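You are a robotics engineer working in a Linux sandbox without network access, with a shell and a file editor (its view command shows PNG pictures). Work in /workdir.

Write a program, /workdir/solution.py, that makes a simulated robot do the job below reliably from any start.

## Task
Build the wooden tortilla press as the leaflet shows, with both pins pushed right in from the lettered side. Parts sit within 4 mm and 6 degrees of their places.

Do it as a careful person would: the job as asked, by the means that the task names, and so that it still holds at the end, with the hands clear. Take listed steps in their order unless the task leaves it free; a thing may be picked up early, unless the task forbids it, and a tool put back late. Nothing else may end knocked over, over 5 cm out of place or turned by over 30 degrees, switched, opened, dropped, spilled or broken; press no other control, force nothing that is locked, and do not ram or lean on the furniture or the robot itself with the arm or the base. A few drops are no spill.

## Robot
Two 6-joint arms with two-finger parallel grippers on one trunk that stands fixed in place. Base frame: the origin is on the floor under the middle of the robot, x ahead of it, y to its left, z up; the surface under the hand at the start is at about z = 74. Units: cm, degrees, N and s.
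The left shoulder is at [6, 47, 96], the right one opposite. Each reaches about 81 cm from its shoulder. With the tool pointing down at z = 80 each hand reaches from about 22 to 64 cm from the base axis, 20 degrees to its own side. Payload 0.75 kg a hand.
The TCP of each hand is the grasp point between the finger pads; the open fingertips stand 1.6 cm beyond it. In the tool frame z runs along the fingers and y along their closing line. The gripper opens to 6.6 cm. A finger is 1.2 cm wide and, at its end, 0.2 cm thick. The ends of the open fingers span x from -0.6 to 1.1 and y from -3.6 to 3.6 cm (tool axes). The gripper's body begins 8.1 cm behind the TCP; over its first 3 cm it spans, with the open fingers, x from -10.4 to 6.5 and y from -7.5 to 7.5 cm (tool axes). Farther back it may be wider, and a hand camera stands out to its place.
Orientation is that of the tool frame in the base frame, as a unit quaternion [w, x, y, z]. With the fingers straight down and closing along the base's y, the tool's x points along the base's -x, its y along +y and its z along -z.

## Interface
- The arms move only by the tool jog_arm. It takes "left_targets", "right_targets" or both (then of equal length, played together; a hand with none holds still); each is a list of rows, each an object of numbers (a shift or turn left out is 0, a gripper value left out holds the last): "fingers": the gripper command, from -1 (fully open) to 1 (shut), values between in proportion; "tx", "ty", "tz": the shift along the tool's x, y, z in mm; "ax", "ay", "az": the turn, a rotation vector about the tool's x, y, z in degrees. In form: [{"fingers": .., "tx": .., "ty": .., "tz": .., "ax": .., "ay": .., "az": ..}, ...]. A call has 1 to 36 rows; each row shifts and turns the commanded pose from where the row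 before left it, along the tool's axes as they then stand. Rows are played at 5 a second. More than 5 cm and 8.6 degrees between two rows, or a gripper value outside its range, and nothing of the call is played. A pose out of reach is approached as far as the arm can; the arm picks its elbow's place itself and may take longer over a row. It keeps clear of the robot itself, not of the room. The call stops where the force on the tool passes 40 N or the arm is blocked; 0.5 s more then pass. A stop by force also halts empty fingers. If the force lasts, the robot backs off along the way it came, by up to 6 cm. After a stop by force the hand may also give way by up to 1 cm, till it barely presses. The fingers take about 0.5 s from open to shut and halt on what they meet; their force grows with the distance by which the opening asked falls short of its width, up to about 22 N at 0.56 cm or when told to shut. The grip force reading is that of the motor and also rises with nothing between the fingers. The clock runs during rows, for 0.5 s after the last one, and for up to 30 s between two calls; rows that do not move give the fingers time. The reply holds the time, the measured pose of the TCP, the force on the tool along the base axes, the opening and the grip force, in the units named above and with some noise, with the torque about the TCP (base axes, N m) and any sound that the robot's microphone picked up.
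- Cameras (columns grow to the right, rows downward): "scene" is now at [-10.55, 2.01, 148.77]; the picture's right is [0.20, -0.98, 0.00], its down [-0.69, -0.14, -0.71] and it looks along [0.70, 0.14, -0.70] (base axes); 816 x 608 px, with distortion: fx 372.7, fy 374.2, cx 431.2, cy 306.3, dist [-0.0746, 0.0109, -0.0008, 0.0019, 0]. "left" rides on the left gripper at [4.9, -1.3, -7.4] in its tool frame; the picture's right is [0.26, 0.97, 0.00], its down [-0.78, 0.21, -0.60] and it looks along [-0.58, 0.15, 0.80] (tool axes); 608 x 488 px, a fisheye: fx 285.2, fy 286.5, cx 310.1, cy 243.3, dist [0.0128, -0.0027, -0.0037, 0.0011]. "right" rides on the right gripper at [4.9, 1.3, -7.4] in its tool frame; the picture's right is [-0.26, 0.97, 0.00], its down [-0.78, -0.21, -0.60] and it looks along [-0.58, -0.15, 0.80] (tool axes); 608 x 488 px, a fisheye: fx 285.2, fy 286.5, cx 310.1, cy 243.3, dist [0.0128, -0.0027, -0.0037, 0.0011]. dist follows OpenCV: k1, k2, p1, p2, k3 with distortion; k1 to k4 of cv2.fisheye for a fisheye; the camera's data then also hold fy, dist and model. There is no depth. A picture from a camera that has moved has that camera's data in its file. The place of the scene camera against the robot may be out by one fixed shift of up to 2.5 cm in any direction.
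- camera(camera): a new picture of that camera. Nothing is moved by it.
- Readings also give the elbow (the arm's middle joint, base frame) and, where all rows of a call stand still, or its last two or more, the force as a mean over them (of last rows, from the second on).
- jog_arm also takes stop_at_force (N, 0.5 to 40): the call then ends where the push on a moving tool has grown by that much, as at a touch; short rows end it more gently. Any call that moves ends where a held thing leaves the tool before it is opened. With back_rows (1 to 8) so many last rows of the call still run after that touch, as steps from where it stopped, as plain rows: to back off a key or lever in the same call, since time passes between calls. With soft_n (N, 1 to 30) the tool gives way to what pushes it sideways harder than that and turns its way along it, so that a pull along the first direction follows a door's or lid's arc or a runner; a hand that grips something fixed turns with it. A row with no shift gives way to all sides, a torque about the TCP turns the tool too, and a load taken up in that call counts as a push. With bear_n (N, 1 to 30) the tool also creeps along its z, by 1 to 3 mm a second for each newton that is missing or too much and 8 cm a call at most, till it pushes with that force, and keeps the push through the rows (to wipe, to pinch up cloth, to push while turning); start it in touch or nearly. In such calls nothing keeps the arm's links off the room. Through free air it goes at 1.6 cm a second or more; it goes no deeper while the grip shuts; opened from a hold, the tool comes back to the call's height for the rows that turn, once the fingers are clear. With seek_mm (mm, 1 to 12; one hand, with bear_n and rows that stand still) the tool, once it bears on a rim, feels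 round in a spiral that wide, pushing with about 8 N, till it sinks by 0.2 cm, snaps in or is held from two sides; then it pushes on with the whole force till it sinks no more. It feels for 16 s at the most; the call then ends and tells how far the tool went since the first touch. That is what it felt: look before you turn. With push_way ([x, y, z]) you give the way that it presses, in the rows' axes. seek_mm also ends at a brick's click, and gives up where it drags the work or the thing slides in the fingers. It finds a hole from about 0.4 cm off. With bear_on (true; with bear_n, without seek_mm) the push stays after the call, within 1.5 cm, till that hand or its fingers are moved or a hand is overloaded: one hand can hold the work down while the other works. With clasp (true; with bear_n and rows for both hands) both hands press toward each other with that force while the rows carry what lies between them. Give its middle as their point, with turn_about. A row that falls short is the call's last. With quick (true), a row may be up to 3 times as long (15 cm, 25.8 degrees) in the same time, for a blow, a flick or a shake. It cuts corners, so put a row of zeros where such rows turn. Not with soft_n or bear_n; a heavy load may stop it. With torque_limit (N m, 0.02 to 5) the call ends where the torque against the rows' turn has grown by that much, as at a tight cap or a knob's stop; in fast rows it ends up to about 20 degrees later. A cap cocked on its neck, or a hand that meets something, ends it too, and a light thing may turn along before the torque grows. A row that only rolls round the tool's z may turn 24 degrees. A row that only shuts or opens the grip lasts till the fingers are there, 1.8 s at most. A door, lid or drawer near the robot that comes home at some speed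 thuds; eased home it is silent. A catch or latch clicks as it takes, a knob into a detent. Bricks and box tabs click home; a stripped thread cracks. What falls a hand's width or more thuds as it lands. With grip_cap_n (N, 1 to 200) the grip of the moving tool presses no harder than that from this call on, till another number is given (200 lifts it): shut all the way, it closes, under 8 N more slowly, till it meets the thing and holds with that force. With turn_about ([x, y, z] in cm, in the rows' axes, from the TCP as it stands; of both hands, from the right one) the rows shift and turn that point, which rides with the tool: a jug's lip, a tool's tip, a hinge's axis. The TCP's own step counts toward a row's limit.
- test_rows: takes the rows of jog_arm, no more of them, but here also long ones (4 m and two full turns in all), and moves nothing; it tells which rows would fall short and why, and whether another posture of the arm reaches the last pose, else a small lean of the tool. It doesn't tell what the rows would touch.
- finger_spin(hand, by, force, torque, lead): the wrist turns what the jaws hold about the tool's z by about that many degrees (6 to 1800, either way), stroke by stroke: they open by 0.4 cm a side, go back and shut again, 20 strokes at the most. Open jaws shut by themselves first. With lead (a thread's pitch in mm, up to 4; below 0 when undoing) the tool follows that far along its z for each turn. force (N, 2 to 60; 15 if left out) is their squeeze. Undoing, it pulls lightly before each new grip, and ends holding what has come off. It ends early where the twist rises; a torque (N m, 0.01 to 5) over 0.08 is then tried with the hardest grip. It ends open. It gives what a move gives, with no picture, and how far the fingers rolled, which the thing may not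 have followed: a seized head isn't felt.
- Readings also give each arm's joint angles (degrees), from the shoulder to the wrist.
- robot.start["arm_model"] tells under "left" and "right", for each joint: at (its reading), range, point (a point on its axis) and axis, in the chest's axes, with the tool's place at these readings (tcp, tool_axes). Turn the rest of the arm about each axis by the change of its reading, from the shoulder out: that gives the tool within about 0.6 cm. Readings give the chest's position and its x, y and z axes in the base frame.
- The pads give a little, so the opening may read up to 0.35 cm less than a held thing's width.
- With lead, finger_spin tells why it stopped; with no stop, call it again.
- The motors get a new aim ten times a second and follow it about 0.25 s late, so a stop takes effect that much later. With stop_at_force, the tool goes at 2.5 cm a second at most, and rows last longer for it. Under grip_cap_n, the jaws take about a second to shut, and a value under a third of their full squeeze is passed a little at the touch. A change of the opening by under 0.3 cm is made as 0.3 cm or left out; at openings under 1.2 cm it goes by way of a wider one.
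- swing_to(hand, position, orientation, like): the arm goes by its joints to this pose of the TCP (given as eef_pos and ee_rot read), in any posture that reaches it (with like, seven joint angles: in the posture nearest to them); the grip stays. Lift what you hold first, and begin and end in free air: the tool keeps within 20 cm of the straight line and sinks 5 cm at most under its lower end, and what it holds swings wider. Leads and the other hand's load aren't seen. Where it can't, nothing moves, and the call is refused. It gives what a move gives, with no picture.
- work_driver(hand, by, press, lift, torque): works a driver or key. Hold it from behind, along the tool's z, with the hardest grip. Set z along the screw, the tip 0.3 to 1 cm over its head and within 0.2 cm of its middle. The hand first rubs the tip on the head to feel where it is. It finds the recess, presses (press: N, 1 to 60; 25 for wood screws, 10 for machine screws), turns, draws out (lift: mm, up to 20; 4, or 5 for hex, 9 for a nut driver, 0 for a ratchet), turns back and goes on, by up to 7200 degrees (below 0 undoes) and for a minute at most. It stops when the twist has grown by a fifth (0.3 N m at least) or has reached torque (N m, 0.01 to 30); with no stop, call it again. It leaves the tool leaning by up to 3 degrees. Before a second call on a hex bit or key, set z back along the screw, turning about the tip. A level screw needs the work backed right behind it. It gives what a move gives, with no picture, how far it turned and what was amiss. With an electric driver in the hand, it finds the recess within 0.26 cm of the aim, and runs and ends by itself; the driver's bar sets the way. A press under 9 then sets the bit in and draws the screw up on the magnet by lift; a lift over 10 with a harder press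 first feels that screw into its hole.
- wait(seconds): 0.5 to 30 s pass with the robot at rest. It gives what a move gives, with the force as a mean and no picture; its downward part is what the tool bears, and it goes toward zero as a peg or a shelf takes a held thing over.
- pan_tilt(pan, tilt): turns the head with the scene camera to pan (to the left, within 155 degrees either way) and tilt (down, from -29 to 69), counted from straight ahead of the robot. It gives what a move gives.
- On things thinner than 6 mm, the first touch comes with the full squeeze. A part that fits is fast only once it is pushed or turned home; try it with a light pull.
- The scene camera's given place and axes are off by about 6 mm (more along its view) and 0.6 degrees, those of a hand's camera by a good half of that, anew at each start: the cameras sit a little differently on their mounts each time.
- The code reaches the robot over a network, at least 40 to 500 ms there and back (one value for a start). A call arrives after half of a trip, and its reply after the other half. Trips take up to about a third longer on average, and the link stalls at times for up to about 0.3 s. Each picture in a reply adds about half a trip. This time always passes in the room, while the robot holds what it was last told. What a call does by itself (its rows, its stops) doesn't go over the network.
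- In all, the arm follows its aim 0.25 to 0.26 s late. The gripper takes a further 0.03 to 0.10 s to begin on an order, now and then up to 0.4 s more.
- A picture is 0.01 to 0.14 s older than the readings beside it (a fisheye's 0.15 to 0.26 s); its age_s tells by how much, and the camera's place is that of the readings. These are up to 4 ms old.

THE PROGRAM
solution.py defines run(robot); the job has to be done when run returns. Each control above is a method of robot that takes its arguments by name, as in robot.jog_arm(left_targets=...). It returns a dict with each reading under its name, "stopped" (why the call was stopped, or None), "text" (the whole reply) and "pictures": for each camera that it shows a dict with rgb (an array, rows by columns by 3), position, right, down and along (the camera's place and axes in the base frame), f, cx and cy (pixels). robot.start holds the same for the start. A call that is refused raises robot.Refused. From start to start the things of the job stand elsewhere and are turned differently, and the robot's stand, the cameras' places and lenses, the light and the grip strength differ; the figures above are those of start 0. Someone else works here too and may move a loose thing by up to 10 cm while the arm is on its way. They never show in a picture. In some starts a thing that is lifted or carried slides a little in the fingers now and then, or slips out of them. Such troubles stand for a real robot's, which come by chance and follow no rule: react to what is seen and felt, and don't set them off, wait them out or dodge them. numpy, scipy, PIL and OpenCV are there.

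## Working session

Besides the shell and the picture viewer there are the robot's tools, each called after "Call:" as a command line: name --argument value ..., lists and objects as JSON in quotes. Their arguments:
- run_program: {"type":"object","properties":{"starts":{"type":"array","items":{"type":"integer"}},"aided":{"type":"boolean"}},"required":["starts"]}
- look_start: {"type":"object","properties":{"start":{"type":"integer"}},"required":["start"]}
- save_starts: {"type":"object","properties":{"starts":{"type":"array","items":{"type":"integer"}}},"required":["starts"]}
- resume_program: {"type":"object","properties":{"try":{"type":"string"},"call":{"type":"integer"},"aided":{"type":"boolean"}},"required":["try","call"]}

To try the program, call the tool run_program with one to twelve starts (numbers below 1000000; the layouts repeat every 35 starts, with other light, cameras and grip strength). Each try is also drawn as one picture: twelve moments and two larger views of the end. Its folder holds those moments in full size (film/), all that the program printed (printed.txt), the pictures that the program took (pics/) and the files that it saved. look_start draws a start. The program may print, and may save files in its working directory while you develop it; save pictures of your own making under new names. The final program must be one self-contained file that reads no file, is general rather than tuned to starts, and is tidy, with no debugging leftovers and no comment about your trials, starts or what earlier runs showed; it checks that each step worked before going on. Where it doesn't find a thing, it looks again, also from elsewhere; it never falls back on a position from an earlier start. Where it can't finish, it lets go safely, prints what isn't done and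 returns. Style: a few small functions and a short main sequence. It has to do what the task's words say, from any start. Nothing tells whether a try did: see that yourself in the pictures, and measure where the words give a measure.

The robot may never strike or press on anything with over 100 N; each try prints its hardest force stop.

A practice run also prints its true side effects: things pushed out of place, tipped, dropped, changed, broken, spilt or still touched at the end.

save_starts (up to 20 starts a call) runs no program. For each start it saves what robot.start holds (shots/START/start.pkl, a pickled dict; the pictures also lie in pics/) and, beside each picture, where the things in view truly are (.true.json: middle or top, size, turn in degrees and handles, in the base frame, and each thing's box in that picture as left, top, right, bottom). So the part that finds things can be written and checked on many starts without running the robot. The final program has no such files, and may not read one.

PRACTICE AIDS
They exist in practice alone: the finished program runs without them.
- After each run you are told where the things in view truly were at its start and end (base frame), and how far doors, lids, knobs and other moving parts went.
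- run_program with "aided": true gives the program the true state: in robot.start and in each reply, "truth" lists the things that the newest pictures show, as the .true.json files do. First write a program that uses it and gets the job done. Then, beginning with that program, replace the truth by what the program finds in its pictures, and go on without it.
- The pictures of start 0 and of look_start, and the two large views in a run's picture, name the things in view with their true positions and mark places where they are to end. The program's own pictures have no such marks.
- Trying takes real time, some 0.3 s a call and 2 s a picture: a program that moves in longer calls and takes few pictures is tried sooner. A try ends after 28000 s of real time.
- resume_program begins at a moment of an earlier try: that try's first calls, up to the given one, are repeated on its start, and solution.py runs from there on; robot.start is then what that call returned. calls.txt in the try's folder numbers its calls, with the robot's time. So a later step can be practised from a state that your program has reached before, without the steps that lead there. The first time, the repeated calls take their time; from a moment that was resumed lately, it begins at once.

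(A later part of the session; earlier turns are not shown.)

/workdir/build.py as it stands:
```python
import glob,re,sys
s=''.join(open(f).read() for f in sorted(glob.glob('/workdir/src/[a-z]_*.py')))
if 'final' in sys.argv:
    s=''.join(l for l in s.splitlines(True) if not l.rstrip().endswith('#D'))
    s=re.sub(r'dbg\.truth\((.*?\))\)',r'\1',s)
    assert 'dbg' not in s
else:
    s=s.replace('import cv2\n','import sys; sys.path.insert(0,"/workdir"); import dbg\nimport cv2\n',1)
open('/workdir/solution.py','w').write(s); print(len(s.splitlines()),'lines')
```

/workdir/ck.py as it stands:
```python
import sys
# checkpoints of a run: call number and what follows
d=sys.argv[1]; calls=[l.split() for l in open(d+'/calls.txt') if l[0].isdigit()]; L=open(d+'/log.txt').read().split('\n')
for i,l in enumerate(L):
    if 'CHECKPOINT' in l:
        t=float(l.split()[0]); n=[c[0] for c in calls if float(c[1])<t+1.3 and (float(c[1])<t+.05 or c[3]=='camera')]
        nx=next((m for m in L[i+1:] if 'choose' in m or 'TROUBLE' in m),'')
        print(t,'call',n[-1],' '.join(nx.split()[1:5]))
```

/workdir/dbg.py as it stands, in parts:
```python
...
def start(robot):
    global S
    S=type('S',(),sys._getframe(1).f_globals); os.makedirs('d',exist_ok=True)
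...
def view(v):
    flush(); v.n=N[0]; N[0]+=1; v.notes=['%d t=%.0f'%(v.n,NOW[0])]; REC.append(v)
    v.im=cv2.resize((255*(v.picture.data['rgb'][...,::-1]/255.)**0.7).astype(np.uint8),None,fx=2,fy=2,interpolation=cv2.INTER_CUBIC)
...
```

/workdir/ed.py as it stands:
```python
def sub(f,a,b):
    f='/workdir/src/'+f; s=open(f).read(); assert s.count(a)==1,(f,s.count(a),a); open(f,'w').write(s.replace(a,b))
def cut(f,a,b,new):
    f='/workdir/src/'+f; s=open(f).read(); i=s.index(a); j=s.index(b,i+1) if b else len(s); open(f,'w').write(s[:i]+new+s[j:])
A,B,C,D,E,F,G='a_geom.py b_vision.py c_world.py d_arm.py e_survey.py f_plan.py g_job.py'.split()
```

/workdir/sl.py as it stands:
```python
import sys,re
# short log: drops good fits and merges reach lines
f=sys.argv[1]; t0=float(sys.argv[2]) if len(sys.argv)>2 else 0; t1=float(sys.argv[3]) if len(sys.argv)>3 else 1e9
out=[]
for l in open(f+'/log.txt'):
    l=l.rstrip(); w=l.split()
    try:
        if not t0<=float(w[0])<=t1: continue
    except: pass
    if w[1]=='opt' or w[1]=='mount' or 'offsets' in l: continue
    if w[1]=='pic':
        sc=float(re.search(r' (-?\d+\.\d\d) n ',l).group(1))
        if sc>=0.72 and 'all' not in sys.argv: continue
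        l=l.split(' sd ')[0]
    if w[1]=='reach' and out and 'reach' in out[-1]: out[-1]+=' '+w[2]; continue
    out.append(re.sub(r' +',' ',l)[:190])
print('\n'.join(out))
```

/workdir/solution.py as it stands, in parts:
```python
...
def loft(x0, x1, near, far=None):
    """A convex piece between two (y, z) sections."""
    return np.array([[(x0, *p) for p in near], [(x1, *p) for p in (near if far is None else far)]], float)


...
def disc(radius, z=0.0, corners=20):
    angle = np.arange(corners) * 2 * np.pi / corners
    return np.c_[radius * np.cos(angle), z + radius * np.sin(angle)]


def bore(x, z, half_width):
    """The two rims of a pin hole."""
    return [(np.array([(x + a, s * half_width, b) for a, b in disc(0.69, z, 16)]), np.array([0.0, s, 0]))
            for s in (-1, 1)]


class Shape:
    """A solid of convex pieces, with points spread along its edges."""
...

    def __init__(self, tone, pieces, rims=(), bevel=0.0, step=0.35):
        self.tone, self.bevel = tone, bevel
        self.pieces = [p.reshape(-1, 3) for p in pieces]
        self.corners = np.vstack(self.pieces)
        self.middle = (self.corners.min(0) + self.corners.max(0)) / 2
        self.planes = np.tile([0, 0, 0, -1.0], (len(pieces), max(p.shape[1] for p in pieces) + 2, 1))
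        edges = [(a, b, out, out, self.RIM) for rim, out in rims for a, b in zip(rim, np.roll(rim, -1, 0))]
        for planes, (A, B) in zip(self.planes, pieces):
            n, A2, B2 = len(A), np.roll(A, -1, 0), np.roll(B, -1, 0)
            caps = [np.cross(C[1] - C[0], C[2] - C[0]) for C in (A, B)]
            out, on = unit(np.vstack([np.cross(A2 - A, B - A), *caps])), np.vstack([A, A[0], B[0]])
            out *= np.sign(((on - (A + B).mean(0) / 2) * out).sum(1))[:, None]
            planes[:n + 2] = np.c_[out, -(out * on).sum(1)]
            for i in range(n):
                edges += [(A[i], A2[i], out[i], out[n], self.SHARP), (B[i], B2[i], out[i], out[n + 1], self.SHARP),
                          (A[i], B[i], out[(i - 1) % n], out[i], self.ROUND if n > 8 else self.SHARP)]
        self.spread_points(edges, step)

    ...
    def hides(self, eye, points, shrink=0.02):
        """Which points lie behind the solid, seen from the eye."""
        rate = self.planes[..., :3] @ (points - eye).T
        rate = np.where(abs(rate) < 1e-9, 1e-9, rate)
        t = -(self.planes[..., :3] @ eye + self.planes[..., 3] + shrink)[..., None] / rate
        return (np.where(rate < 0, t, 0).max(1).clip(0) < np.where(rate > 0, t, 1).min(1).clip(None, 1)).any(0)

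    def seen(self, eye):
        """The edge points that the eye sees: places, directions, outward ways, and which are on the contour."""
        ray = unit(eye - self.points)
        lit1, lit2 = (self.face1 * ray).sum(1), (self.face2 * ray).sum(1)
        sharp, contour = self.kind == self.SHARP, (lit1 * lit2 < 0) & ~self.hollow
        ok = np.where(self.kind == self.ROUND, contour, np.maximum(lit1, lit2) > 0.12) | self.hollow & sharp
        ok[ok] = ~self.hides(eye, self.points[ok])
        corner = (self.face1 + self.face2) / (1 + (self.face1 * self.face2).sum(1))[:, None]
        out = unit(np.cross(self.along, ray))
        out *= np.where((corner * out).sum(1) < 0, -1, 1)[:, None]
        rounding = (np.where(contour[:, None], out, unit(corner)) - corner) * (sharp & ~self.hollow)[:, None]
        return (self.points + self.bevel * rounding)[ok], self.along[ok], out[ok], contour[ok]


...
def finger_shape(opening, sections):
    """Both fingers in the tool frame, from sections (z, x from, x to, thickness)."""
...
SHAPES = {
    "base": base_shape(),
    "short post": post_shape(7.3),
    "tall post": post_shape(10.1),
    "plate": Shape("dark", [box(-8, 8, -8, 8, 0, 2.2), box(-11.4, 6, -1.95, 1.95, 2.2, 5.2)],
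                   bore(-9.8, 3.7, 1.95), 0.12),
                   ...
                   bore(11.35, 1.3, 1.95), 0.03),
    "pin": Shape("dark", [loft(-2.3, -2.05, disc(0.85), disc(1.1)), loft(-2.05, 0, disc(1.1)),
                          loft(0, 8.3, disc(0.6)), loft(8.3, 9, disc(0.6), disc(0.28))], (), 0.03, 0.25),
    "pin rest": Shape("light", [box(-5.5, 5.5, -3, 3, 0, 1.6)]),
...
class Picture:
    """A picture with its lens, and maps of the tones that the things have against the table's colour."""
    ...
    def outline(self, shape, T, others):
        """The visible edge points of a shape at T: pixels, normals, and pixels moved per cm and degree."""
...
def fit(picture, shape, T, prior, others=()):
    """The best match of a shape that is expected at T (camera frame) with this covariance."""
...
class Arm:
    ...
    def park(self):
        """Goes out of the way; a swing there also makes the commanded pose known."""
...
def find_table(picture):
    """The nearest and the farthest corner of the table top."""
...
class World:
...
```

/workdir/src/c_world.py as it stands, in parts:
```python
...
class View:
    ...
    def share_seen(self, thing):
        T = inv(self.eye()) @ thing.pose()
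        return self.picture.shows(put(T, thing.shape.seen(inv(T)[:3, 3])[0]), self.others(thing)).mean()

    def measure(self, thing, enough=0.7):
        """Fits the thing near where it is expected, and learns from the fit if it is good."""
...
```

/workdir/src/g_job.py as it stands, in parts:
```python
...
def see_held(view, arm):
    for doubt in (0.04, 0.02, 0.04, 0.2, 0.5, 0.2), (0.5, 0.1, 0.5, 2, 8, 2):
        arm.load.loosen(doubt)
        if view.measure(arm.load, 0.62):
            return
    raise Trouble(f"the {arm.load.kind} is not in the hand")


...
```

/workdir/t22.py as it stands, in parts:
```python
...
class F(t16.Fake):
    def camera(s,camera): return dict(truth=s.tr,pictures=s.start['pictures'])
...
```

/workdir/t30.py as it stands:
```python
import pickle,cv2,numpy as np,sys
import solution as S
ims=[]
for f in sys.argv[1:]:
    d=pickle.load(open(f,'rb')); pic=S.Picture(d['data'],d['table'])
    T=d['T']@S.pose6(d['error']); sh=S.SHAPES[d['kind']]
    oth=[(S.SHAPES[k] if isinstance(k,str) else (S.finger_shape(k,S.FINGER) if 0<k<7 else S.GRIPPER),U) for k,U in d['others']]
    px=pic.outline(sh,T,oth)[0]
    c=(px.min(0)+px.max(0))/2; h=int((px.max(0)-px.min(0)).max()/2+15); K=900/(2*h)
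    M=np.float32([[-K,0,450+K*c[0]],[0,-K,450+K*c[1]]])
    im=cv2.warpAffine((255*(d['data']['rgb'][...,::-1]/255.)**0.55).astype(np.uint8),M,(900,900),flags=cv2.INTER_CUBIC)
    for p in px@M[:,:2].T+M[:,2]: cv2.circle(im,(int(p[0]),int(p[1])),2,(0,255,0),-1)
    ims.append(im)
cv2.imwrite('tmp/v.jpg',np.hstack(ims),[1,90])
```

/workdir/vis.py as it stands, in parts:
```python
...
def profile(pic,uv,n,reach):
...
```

View /workdir/tmp/v.jpg

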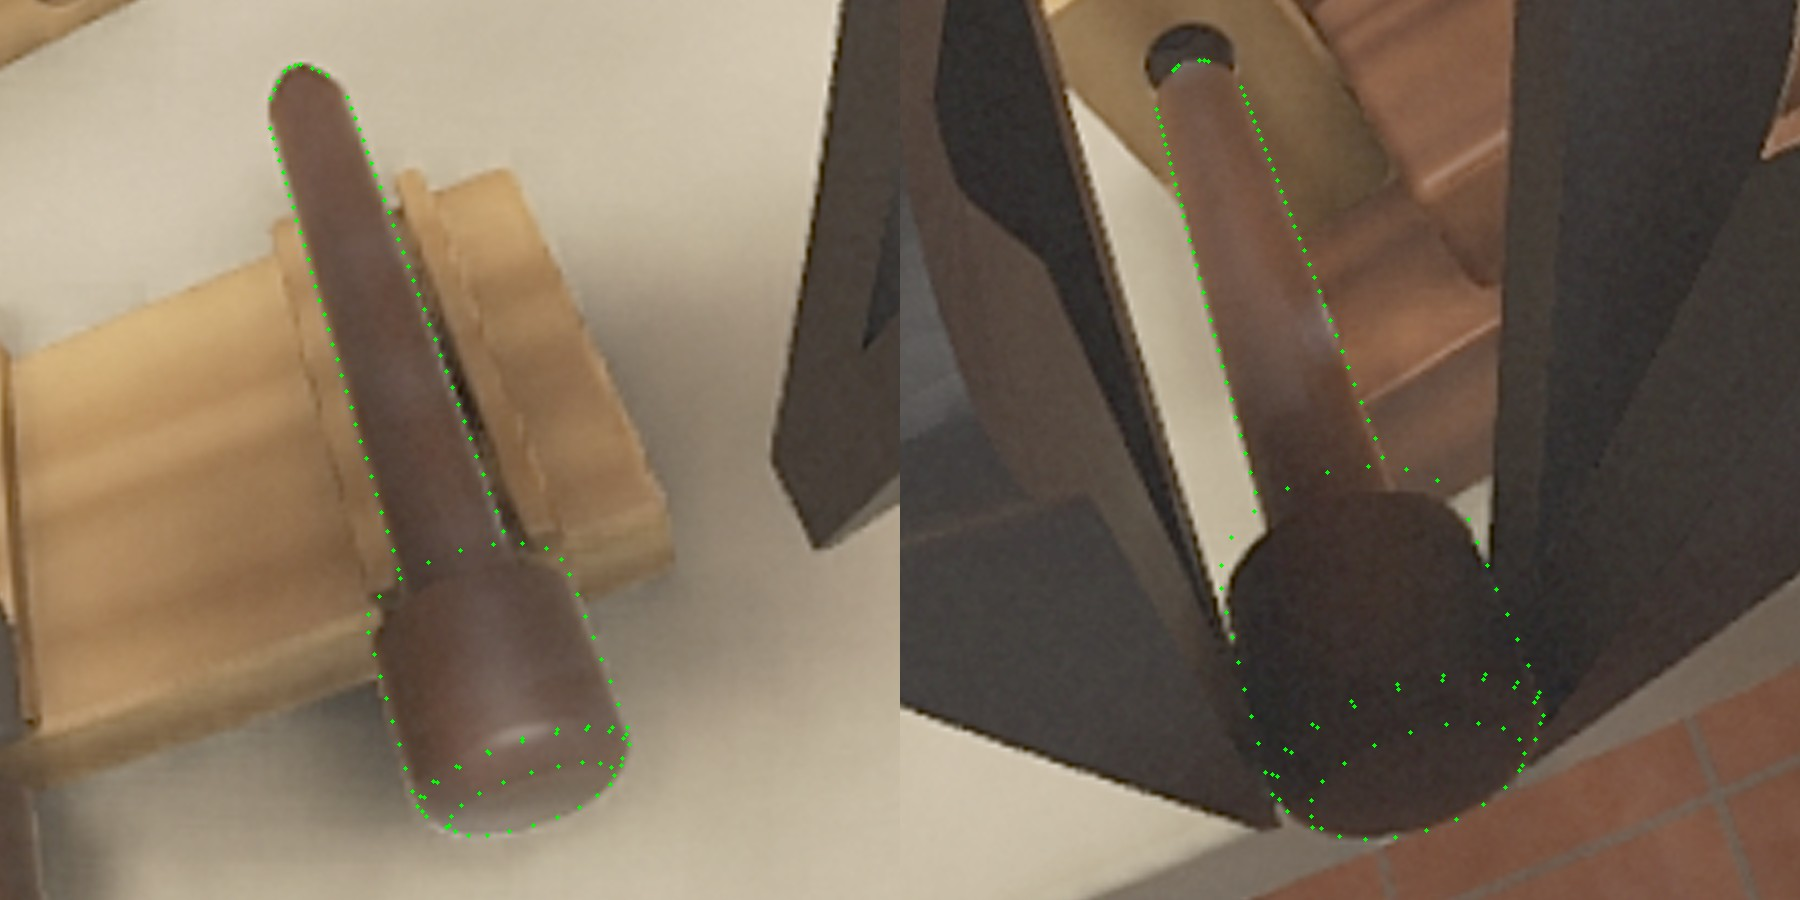

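```bash
cd /workdir; cat > e1.py <<'E'
from ed import *
sub(A,'''    "pin": Shape("dark", [loft(-2.3, -2.05, disc(0.85), disc(1.1)), loft(-2.05, 0, disc(1.1)),
                          loft(0, 8.3, disc(0.6)), loft(8.3, 9, disc(0.6), disc(0.28))], (), 0.03, 0.25),''',
'''    "pin": Shape("dark", lathe((-2.3, 0.85), (-2.05, 1.1), (-0.3, 1.1), (0, 0.8))
                 + lathe((0, 0.6), (8.3, 0.6), (9, 0.28)), step=0.25, smooth=True),''')
sub(A,'''def bore(x''','''def lathe(*profile):
    """Round pieces along x, from (x, radius) pairs."""
    return [loft(x0, x1, disc(r0), disc(r1)) for (x0, r0), (x1, r1) in zip(profile, profile[1:])]


def bore(x''')
sub(A,'''rims=(), bevel=0.0, step=0.35):
        self.tone, self.bevel = tone, bevel''','''rims=(), bevel=0.0, step=0.35, smooth=False):
        self.tone, self.bevel, self.smooth = tone, bevel, smooth''')
sub(A,'''        out *= np.where((corner * out).sum(1) < 0, -1, 1)[:, None]
''','''        out *= np.where((corner * out).sum(1) < 0, -1, 1)[:, None]
        if self.smooth:
            ok[ok] = ~self.hides(eye, eye + 3 * (self.points + 0.04 * out - eye)[ok], 0)
''')
E
python3 e1.py; python3 build.py; cat > t31.py <<'E'
import pickle,cv2,numpy as np,sys
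import solution as S
np.set_printoptions(precision=2,suppress=True,linewidth=200)
for f in sys.argv[1:]:
    d=pickle.load(open(f,'rb')); pic=S.Picture(d['data'],d['table']); sh=S.SHAPES[d['kind']]
    oth=[(S.SHAPES[k] if isinstance(k,str) else (S.finger_shape(k,S.FINGER) if 0<k<7 else S.GRIPPER),U) for k,U in d['others']]
    sc,e,c=S.fit(pic,sh,d['T'],d['prior'],oth); print(f,d['kind'],'%.2f -> %.2f'%(d['score'],sc),len(pic.outline(sh,d['T'],oth)[0]),e,np.sqrt(np.diag(c)))
    d['error']=e; pickle.dump(d,open('tmp/'+f.split('/')[-1],'wb'))
E
python3 t31.py runs/015_start5/d/0{27,28,29,30,32,34,36,38,40}_1.pkl; python3 t30.py tmp/028_1.pkl tmp/040_1.pkl
```

```text
1313 lines
runs/015_start5/d/027_1.pkl pin 0.80 -> 0.92 120 [ 0.07 -0.05 -0.16 -0.07 -0.57 -1.05] [0.03 0.01 0.07 0.51 0.33 0.12]
runs/015_start5/d/028_1.pkl pin 0.78 -> 0.92 122 [ 0.06  0.01 -0.06  0.01 -0.27 -0.02] [0.02 0.01 0.05 0.53 0.27 0.11]
runs/015_start5/d/029_1.pkl pin 0.77 -> 0.90 115 [ 0.06 -0.07  0.04  0.01  0.05  0.03] [0.02 0.01 0.03 1.01 0.24 0.09]
runs/015_start5/d/030_1.pkl pin 0.64 -> 0.83 115 [-0.03 -0.01 -0.02  0.   -0.32 -0.11] [0.02 0.01 0.03 1.02 0.22 0.09]
runs/015_start5/d/032_1.pkl pin 0.68 -> 0.85 117 [-0.01 -0.01  0.   -0.04 -0.08 -0.11] [0.02 0.01 0.03 1.03 0.22 0.09]
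runs/015_start5/d/034_1.pkl pin 0.67 -> 0.85 108 [ 0.    0.    0.01 -0.01  0.07 -0.11] [0.02 0.01 0.03 1.04 0.46 0.1 ]
runs/015_start5/d/036_1.pkl pin 0.66 -> 0.84 103 [-0.   -0.    0.02  0.03  0.21 -0.03] [0.02 0.01 0.03 1.05 0.5  0.11]
runs/015_start5/d/038_1.pkl pin 0.66 -> 0.83 92 [ 0.01  0.01 -0.01  0.14  0.57  0.16] [0.02 0.01 0.03 1.06 0.52 0.13]
runs/015_start5/d/040_1.pkl pin 0.57 -> 0.81 71 [-0.01 -0.01  0.01  0.02  0.04 -0.15] [0.02 0.01 0.03 1.06 0.56 0.18]
```

View /workdir/tmp/v.jpg

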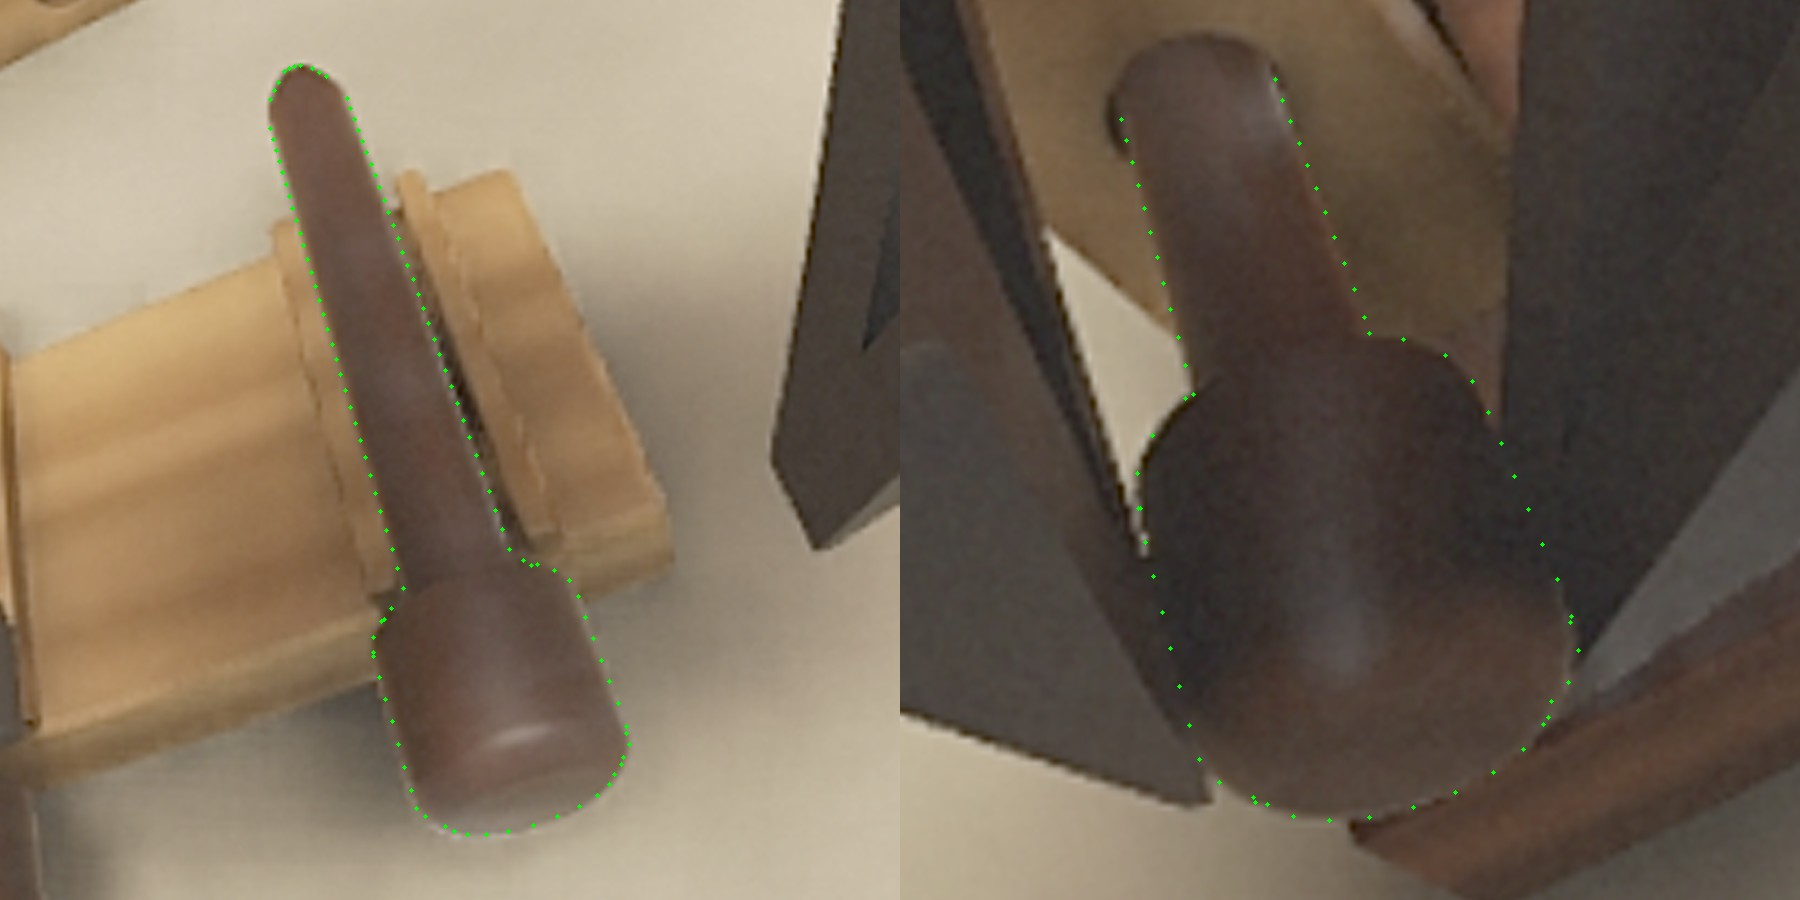

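```bash
cd /workdir; python3 ck.py runs/015_start5; python3 ck.py runs/013_start7; cat > e1.py <<'E'
from ed import *
sub(G,'''        if view.measure(arm.load, 0.62):
            return
    raise''','''        if view.measure(arm.load, 0.62) or (arm.opening > 1.5 and view.share_seen(arm.load) < 0.4):
            return
    raise''')
E
python3 e1.py; python3 build.py
```

```text
237.6 call 141 choose plate 0.65 left
334.1 call 209 choose pin 1 0.38
42.8 call 19 choose short post 1
134.3 call 64 choose short post 1
184.1 call 96 choose short post 2
226.4 call 125 choose tall post 1
271.2 call 158 choose tall post 2
327.8 call 209 choose plate 1.47 left
1313 lines
```

Call:
resume_program --try "015_start5" --call 209 --aided true

```text
start 5: the program ran to its end; ended at 631 s after 223 calls; force stops 0; side effects: none; picture: runs/016_start5/film.png
truly, at the start (base frame, cm): wooden press base middle [43.7, 1.0, 75.4], turned -88.0 degrees; short wooden post middle [30.9, 32.9, 77.6], turned 137.0 degrees; short wooden post middle [34.9, 18.5, 77.6], turned 88.0 degrees; tall wooden post middle [31.5, -20.9, 79.0], turned 98.0 degrees; tall wooden post middle [50.3, -32.8, 79.0], turned 143.0 degrees; wooden press plate middle [51.7, 31.9, 76.6], turned -4.0 degrees; wooden press lever middle [62.9, -6.5, 75.3], turned -78.0 degrees; wooden pin middle [50.0, -17.2, 76.2], turned -83.0 degrees; wooden pin middle [50.7, -23.6, 76.2], turned -83.0 degrees; pin rest middle [50.5, -20.5, 75.0], turned -83.0 degrees
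truly, at the end (base frame, cm): wooden press base middle [38.6, 3.5, 75.4], turned -84.0 degrees; short wooden post middle [40.7, 13.7, 78.8], turned 96.0 degrees; short wooden post middle [34.4, 13.0, 78.8], turned -84.0 degrees; tall wooden post middle [36.5, -6.6, 80.3], turned 97.0 degrees; tall wooden post middle [42.8, -5.9, 80.3], turned 96.0 degrees; wooden press plate middle [38.5, 5.2, 79.4], turned -84.0 degrees; wooden press lever middle [38.6, 5.2, 83.3], turned -84.0 degrees; wooden pin middle [38.9, -6.3, 83.3], turned -84.0 degrees; wooden pin middle [36.9, 13.3, 80.4], turned -84.0 degrees; husk tamale middle [38.0, -78.8, 76.8], turned -90.0 degrees; husk tamale middle [38.0, -86.6, 76.8], turned -90.0 degrees
```

```bash
cd /workdir; python3 sl.py runs/016_start5 330 900 | cut -c1-170; cat runs/016_start5/printed.txt
```

```text
 334.6 restored /workdir/tmp/ck/5_334.1.pkl
 334.6 left mount 0.89 [ 0.23 -0.39 -0.07 -0.04 0. 0.05]
 334.6 right mount 0.89 [-0.19 -0.01 -0.25 0.06 -0.01 -0.05]
 334.6 CHECKPOINT
 334.6 choose pin 1 0.38 right [ 47.45 -24.57 76.2 ] [-1. -0.18 0.68 15. -0. -0. ] [-9.8 -4.25 6.5 11.77 11.77 89.44]
 353.3 reach 0.07 0.10
 356.7 gripped pin 2.04 2.20
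 366.0 vantage left [ 33.08 26.31 91.25 -15.04 -19.6 -73.93]
 371.1 at [ -0.07 -10.42 0.3 ] [ 0.9 -0.2 0.5] base [ 38.6 2.57 -86.17] [-10.02 -3.13]
 373.4 reach 0.04
 373.4 at [-0.1 -9.51 0.22] [ 0.1 -0.3 0.3] base [ 38.64 2.49 -86.15] [-10.03 -3.14]
 375.5 reach 0.05
 375.5 at [-0. -9.55 0.07] [ 0.1 0.1 -0.4] base [ 38.67 2.47 -86.05] [-10.04 -3.14]
 378.2 at [-0.04 -8.19 -0.02] [ 0.1 0.1 -0.5] base [ 38.71 2.44 -85.96] [-10.02 -3.14]
 380.6 reach 0.25 0.19 0.19 0.09
 383.9 at [-0.08 -7.28 0.11] [ 0.3 -0.2 -0.2] base [ 38.75 2.4 -86.03] [-10.02 -3.11]
 386.1 reach 0.08
 386.1 at [-0.02 -7.16 0.03] [ 0.1 -0.1 -0.3] base [ 38.76 2.38 -85.98] [-10.03 -3.09]
 388.7 at [-0.11 -6.01 0.07] [ 0.1 -0.1 -0.1] base [ 38.78 2.37 -85.89] [-10.02 -3.07]
 391.6 reach 0.38 0.24 0.23 0.18
 395.1 pic 17 short post 0.70 n 49 e [ 0.08 -0.01 -0.03 -0.01 0.08 0.25]
 395.1 at [-0.23 -3.45 0.1 ] [-0.5 0.2 0.9] base [ 38.79 2.39 -86.03] [-9.97 -3.07]
 397.1 reach 0.17 0.15 0.14
 400.7 lag right [ 0.02 -0.06 -0.57 -0.54 0.67 1.21] F [-2.8 -3.7 -0.9] q [63. 61. 53. 24. 41. 51.]
 400.7 reach 0.23
 400.7 pic 19 short post 0.69 n 48 e [ 0.05 0. 0.04 -0.31 -0.07 0.12]
 400.7 at [-0.07 -3.32 0.2 ] [-0.4 0.4 -0.2] base [ 38.79 2.37 -86.14] [-9.95 -3.03]
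 402.9 reach 0.18 0.13 0.05
 405.2 pic 21 short post 0.66 n 43 e [ 0.1 -0.03 -0.07 0.23 0.13 0.23]
 405.2 at [-0.15 -3.12 0.07] [-0.5 0.8 0.3] base [ 38.78 2.37 -85.92] [-9.87 -3.09]
 407.6 reach 0.14 0.14 0.10 0.10
 410.9 pic 23 short post 0.68 n 46 e [ 0.06 -0.01 -0.01 -0.11 -0.12 0.07]
 410.9 at [-0.1 -3.13 0.19] [ 0. -0. 0.] base [ 38.81 2.38 -85.95] [-9.83 -3.07]
 413.0 reach 0.14 0.08
 414.1 pic 25 short post 0.66 n 45 e [ 0.06 -0.01 -0.05 0.13 -0.03 0.11]
 414.1 at [-0.13 -2.97 0.07] [-0.1 0. 0.5] base [ 38.81 2.37 -85.89] [-9.79 -3.09]
 416.9 pic 27 short post 0.65 n 46 e [ 0.03 -0. -0.03 -0.03 -0.2 0.02]
 416.9 at [-0.21 -2.11 -0.03] [-0.2 0.6 0.4] base [ 38.82 2.37 -85.85] [-9.77 -3.09]
 419.4 pic 29 short post 0.67 n 42 e [ 0.05 -0.01 -0.02 -0.02 -0.06 0.06]
 419.4 at [-0.21 -1.49 -0.02] [-0.3 0.3 0.5] base [ 38.83 2.38 -85.83] [-9.75 -3.1 ]
 422.3 pic 31 short post 0.56 n 32 e [ 0.05 0.01 0.05 -0.04 0.1 0.08]
 422.3 pic 32 pin 0.00 n 13 e [0. 0. 0. 0. 0. 0.]
 422.3 at [-0.19 -0.19 -0.08] [-0.4 1. 0.2] base [ 38.79 2.37 -86.08] [-9.77 -3.08]
 424.6 pic 33 short post 0.56 n 31 e [ 0.08 0.01 0.05 -0.05 0.19 0.12]
 424.6 pic 34 pin 0.00 n 14 e [0. 0. 0. 0. 0. 0.]
 424.6 at [-0.19 -0.12 -0.04] [-0. 0.6 0.5] base [ 38.79 2.37 -86.08] [-9.78 -3.07]
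 426.8 pic 35 short post 0.56 n 30 e [ 0.1 0.02 0.06 -0.1 0.29 0.15]
 426.8 pic 36 pin 0.00 n 9 e [0. 0. 0. 0. 0. 0.]
 426.8 at [-0.13 0.02 0.02] [0.3 0.4 0.2] base [ 38.77 2.36 -86.25] [-9.81 -3.05]
 431.3 SEATED pin 1 [-0.1 0.27 -0.04] [-0. 0. 0.5]
 431.3 CHECKPOINT
 431.3 plan lever here 9.00 best 0.01 onward 1.13
 431.3 rake lever
 446.5 reach 0.46 0.44 0.12
 460.8 plan lever here 9.50 best 0.01 onward 1.06
 460.8 drag lever right [10.38 0. 1.86 0. 20. 0. ] [ 61.14 -9.02 -96.26] [ 59.14 -23.02 -126.26] 8
 473.5 reach 0.11 0.32 0.14
 478.1 gripped lever 3.84 3.90
 482.4 slip [-0.03 0.03 0.16 0.04 0.06 0.17]
 486.7 slip [-0.01 0.03 0.16 0.09 0.03 0.19]
 491.9 plan lever here 0.09 best 0.07 onward 0.09
 491.9 choose lever 0.09 right [ 59.04 -23.23 73.99] [ 2.29 0. 1.9 0. 15. 0. ] [-1.55 0. 8. 0. 0. 0. ]
 502.3 reach 0.17 0.10
 505.7 gripped lever 3.84 3.90
 513.4 vantage left [ 18.13 -6.54 95.4 -0. -50. -0. ]
 520.8 at [0.01 0.06 4.92] [-0.8 0.1 0.5] base [ 38.87 2.42 -86.39] [9.8 3.27] [ 9.84 -3.06]
 523.2 reach 0.27 0.07
 524.4 pic 51 tall post 0.00 n 7 e [0. 0. 0. 0. 0. 0.]
 524.4 at [0.01 0.28 4.37] [ 0.4 0.2 -0.6] base [ 38.8 2.44 -86.36] [9.8 3.27] [ 9.85 -3.06]
 526.5 reach 0.32 0.17 0.05
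 528.7 pic 53 tall post 0.00 n 7 e [0. 0. 0. 0. 0. 0.]
 528.7 at [0.01 0.03 3.99] [0. 0. 0.] base [ 38.8 2.45 -86.31] [9.8 3.27] [ 9.86 -3.05]
 531.5 at [-0.05 -0. 2.47] [0.2 0.2 0.1] base [ 38.78 2.47 -86.27] [9.8 3.27] [ 9.87 -3.04]
 534.1 pic 57 tall post 0.00 n 24 e [ 0.01 0.09 -0.01 -0.14 -0.01 -0.04]
 534.1 at [ 0.04 -0.04 1.09] [-0.1 0. 0.4] base [ 38.77 2.47 -86.27] [9.8 3.26] [ 9.86 -3.04]
 536.7 at [ 0.03 -0.09 0.05] [-0.1 -0.1 -0. ] base [ 38.78 2.49 -86.19] [9.8 3.33] [ 9.85 -3.04]
 542.3 SEATED lever [0.15 0. 0.02] [-0.2 0.1 0.4]
 542.3 CHECKPOINT
 542.3 choose pin 2 0.00 right [ 46.81 -18.41 76.2 ] [-1. 0. 0.7 0. -0. 0. ] [ 9.8 -4.25 9.3 0. 0. 90. ]
 560.8 reach 0.14 0.14
 564.2 gripped pin 2.04 2.20
 571.5 vantage left [ 32.76 13.31 93.64 -32.6 -42.48 -69.9 ]
 577.6 at [ -0.03 -10.56 -0.07] [ 0.4 0.8 -0.1] base [ 38.81 2.45 -86.47] [ 9.87 -3.1 ]
 580.0 reach 0.16 0.14 0.06
 582.2 at [-0. -9.58 0.03] [ 0.1 0.6 -0.5] base [ 38.86 2.37 -86.37] [ 9.88 -3.12]
 585.0 at [-0.06 -8.56 0.03] [ 0.2 -0.2 -0.4] base [ 38.92 2.35 -86.19] [ 9.88 -3.07]
 587.3 reach 0.09 0.06
 588.5 at [-0.02 -7.15 0.08] [0.1 0.3 0.2] base [ 38.92 2.34 -86.35] [ 9.91 -3.1 ]
 591.1 at [ 0.01 -5.76 -0.03] [-0.1 0.4 0.3] base [ 38.92 2.33 -86.37] [ 9.92 -3.1 ]
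 594.0 reach 0.13 0.12 0.18 0.18
 597.4 at [-0.01 -3.25 0.24] [ 0.4 -0.4 -0.2] base [ 38.93 2.3 -86.41] [ 9.87 -3.09]
 599.5 reach 0.12 0.05
 600.7 at [ 0.01 -3.17 0.01] [-0.3 0.5 -0.2] base [ 38.94 2.29 -86.29] [ 9.87 -3.09]
 603.3 at [ 0.05 -1.94 -0.06] [ 0.1 0.7 -0.5] base [ 38.96 2.28 -86.25] [ 9.86 -3.08]
 605.8 at [ 0.04 -1.51 -0.07] [ 0.2 0.6 -0.3] base [ 38.98 2.3 -86.33] [ 9.84 -3.07]
 608.7 at [ 0.07 -1.04 -0.11] [ 0.4 0.7 -0.7] base [ 39.07 2.36 -85.94] [ 9.79 -3.06]
 611.4 pic 87 pin 0.00 n 13 e [0. 0. 0. 0. 0. 0.]
 611.4 at [ 0.04 -0.67 -0.1 ] [-0.1 0.9 -0.7] base [ 39.14 2.42 -85.78] [ 9.78 -3.05]
 613.9 pic 89 pin 0.00 n 11 e [0. 0. 0. 0. 0. 0.]
 613.9 at [ 0.08 -0.42 -0.03] [-0.4 0.6 -0.9] base [ 39.26 2.55 -85.35] [ 9.72 -3.07]
 616.4 pic 91 pin 0.00 n 9 e [0. 0. 0. 0. 0. 0.]
 616.4 at [ 0.11 -0.19 0.03] [-0. 0.4 -1.2] base [ 39.42 2.68 -84.87] [ 9.69 -3.09]
 620.8 SEATED pin 2 [-0.07 0.31 0.02] [-0. 0.1 0.6]
 631.4 real s 915.29
```

View /workdir/runs/016_start5/film.png

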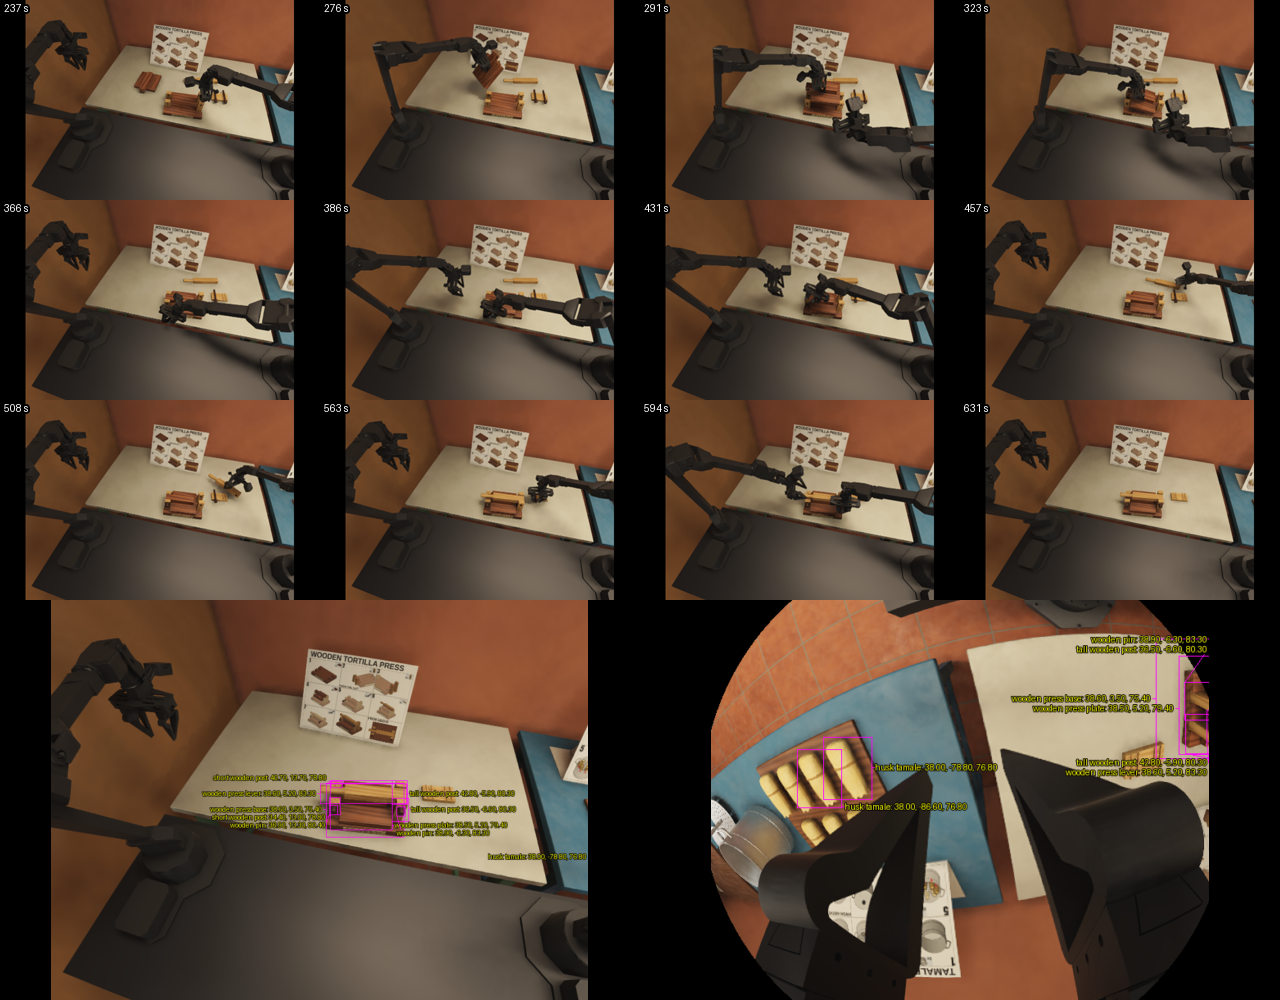

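```bash
cd /workdir; cat > t32.py <<'E'
import pickle,json,numpy as np,collections,glob
import solution as S
np.set_printoptions(precision=1,suppress=True,linewidth=200)
names=collections.Counter()
for s in range(35):
    st=pickle.load(open(f'shots/{s}/start.pkl','rb')); tr=json.load(open(glob.glob(f'shots/{s}/pics/*scene*.true.json')[0]))
    tr=tr if isinstance(tr,list) else tr['things']
    for t in tr: names[t['name']]+=1
    tb=S.find_table(S.Picture(st['pictures']['scene']))
    L=[t for t in tr if 'leaflet' in t['name']]; R=[t for t in tr if 'rest' in t['name']]
    print(s,tb.ravel(),np.array(st['head pan, tilt']) if 'head pan, tilt' in st else '', [(t['centre'],t['yaw']) for t in L+R])
print(names); print(L,R); print(st.keys())
E
python3 t32.py; cat mont.py | head -30
```

```text
0 [ 26 -39 110  82] [11.2 44.7] [([54.2, -4.8, 75.0], -116.0)]
1 [ 20 -71 110  60] [-0.5 52.4] [([45.6, -32.1, 75.0], -92.0)]
2 [ 27 -66  79  56] [-10.5  57.9] [([38.7, -36.5, 75.0], -89.0)]
3 [ 32 -67 110  56] [-4.8 43.9] [([55.2, -37.9, 75.0], -66.0)]
4 [ 20 -49  96  75] [18.8 47.3] [([34.4, -11.5, 75.0], -67.0)]
5 [ 25 -51  96  71] [13.  54.4] [([50.5, -20.5, 75.0], -83.0)]
6 [ 31 -59  91  63] [-14.1  55.5] [([59.3, -30.5, 75.0], -91.0)]
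7 [ 23 -67 110  56] [-3.6 54.5] [([48.9, -31.8, 75.0], -83.0)]
8 [ 30 -58  95  64] [ 6.3 45.7] [([48.9, -19.8, 75.0], -56.0)]
9 [ 24 -52  80  70] [ 3.1 53. ] [([35.1, -12.6, 75.0], -73.0)]
10 [ 31 -59 110  65] [ 3.9 54.3] [([51.5, -33.3, 75.0], -108.0)]
11 [ 30 -58 110  64] [-2.4 44.2] [([41.8, -22.5, 75.0], -101.0)]
12 [ 30 -57 110  12] [ 6.6 54.2] [([44.9, -17.1, 75.0], -90.0)]
13 [ 30 -67 110  54] [ 6.  43.2] [([45.5, -38.4, 75.0], -113.0)]
14 [23 28 94 85] [24.1 54.4] [([48.1, -9.0, 75.0], -72.0)]
15 [ 27 -53 110  73] [ 3.2 59.6] [([51.2, -18.7, 75.0], -110.0)]
16 [ 24 -51 110  73] [ 2.1 57.3] [([47.4, -22.9, 75.0], -108.0)]
17 [ 30 -70 110  53] [ 3.7 56. ] [([46.4, -38.1, 75.0], -84.0)]
18 [ 38 -52 110  71] [-1.5 52.9] [([51.2, -20.5, 75.0], -89.0)]
19 [ 25 -54  97  68] [10.7 46.3] [([75.9, 15.2, 87.3], -99.0), ([49.7, -25.1, 75.0], -67.0)]
20 [ 24 -49 110  72] [ 7.2 41. ] [([46.9, -17.0, 75.0], -89.0)]
21 [ 30 -59 110  23] [ 2.4 59.4] [([42.1, -24.4, 75.0], -100.0)]
22 [ 25 -58 110  64] [ 9.6 45.2] [([50.4, -26.1, 75.0], -97.0)]
23 [ 27 -60 110  61] [-2.4 55.7] [([39.5, -24.5, 75.0], -54.0)]
24 [33  3 80 65] [ 8.3 46.1] [([50.9, -25.6, 75.0], -79.0)]
25 [ 31 -63 110  58] [-7.3 53.5] [([49.1, -31.2, 75.0], -83.0)]
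26 [ 26 -61 110  62] [-11.   45.5] [([45.1, -34.5, 75.0], -99.0)]
27 [ 29 -51 110  73] [ 0.8 45.6] [([53.1, -13.0, 75.0], -91.0)]
28 [ 24 -44 110  79] [ 7.3 59.6] []
29 [ 28 -63 110  60] [-4.2 44.7] [([46.4, -33.4, 75.0], -84.0)]
30 [ 23 -47 110  74] [11.7 44.3] [([75.4, 11.3, 87.3], -79.0), ([49.6, -17.2, 75.0], -101.0)]
31 [ 23 -53 110  70] [ 4.6 56.7] [([45.3, -20.7, 75.0], -125.0)]
32 [ 27 -59 110  66] [-13.2  60.2] [([36.4, -24.9, 75.0], -88.0)]
33 [ 27 -58 100  66] [ 1.6 51.7] [([45.1, -17.9, 75.0], -103.0)]
34 [ 26 -42 105  81] [ 0.5 53.4] [([54.8, -10.8, 75.0], -82.0)]
Counter({'short wooden post': 70, 'tall wooden post': 70, 'wooden pin': 70, 'wooden press base': 35, 'wooden press plate': 35, 'wooden press lever': 35, 'pin rest': 34, 'husk tamale': 6, 'tortilla press leaflet': 2, 'tamale board': 1})
[] [{'name': 'pin rest', 'centre': [54.8, -10.8, 75.0], 'size': [11.0, 6.0, 2.1], 'yaw': -82.0, 'tilt': 0, 'foot_top_z': [74.0, 76.1], 'box': [455, 247, 506, 275]}]
dict_keys(['stopped', 'text', 'time', 'left_eef_pos', 'left_ee_rot', 'left_contact_force', 'left_ft_torque', 'left_gripper_width', 'left_finger_force', 'left_joint angles', 'left_elbow', 'right_eef_pos', 'right_ee_rot', 'right_contact_force', 'right_ft_torque', 'right_gripper_width', 'right_finger_force', 'right_joint angles', 'right_elbow', 'chest position', 'chest axes', 'head pan, tilt', 'pictures', 'arm_model'])
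import sys,cv2,numpy as np
def mont(files,out,scale=1.0,cols=2,rot=True):
    ims=[]
    for f in files:
        im=cv2.imread(f) if isinstance(f,str) else f
        if rot and im.shape[1]==608: im=im[::-1,::-1]
        im=cv2.resize(im,None,fx=scale,fy=scale,interpolation=cv2.INTER_CUBIC)
        if isinstance(f,str): cv2.putText(im,f.split('/')[-1],(5,18),0,0.6,(0,255,255),1)
        ims.append(im)
    h=max(i.shape[0] for i in ims); w=max(i.shape[1] for i in ims)
    rows=(len(ims)+cols-1)//cols
    M=np.zeros((rows*h,cols*w,3),np.uint8)
    for k,i in enumerate(ims): M[k//cols*h:k//cols*h+i.shape[0],k%cols*w:k%cols*w+i.shape[1]]=i
    cv2.imwrite(out,M)
if __name__=='__main__':
    mont(sys.argv[4:],sys.argv[1],float(sys.argv[2]),int(sys.argv[3]))
```

```bash
cd /workdir; python3 build.py; cat >> solution.py <<'E'


def run(robot):
    import pickle
    dbg.start(robot)
    world = World(robot)
    for arm in world.arms:
        arm.park()
    out = {"start": {k: v for k, v in robot.start.items()}}
    out["scene"] = robot.camera(camera="scene")
    r = robot.pan_tilt(pan=0, tilt=45)
    out["pt"] = r
    out["scene2"] = robot.camera(camera="scene")
    print(r.keys(), r["text"][:600])
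    pickle.dump(out, open("scene.pkl", "wb"))
E
```

```text
1313 lines
```

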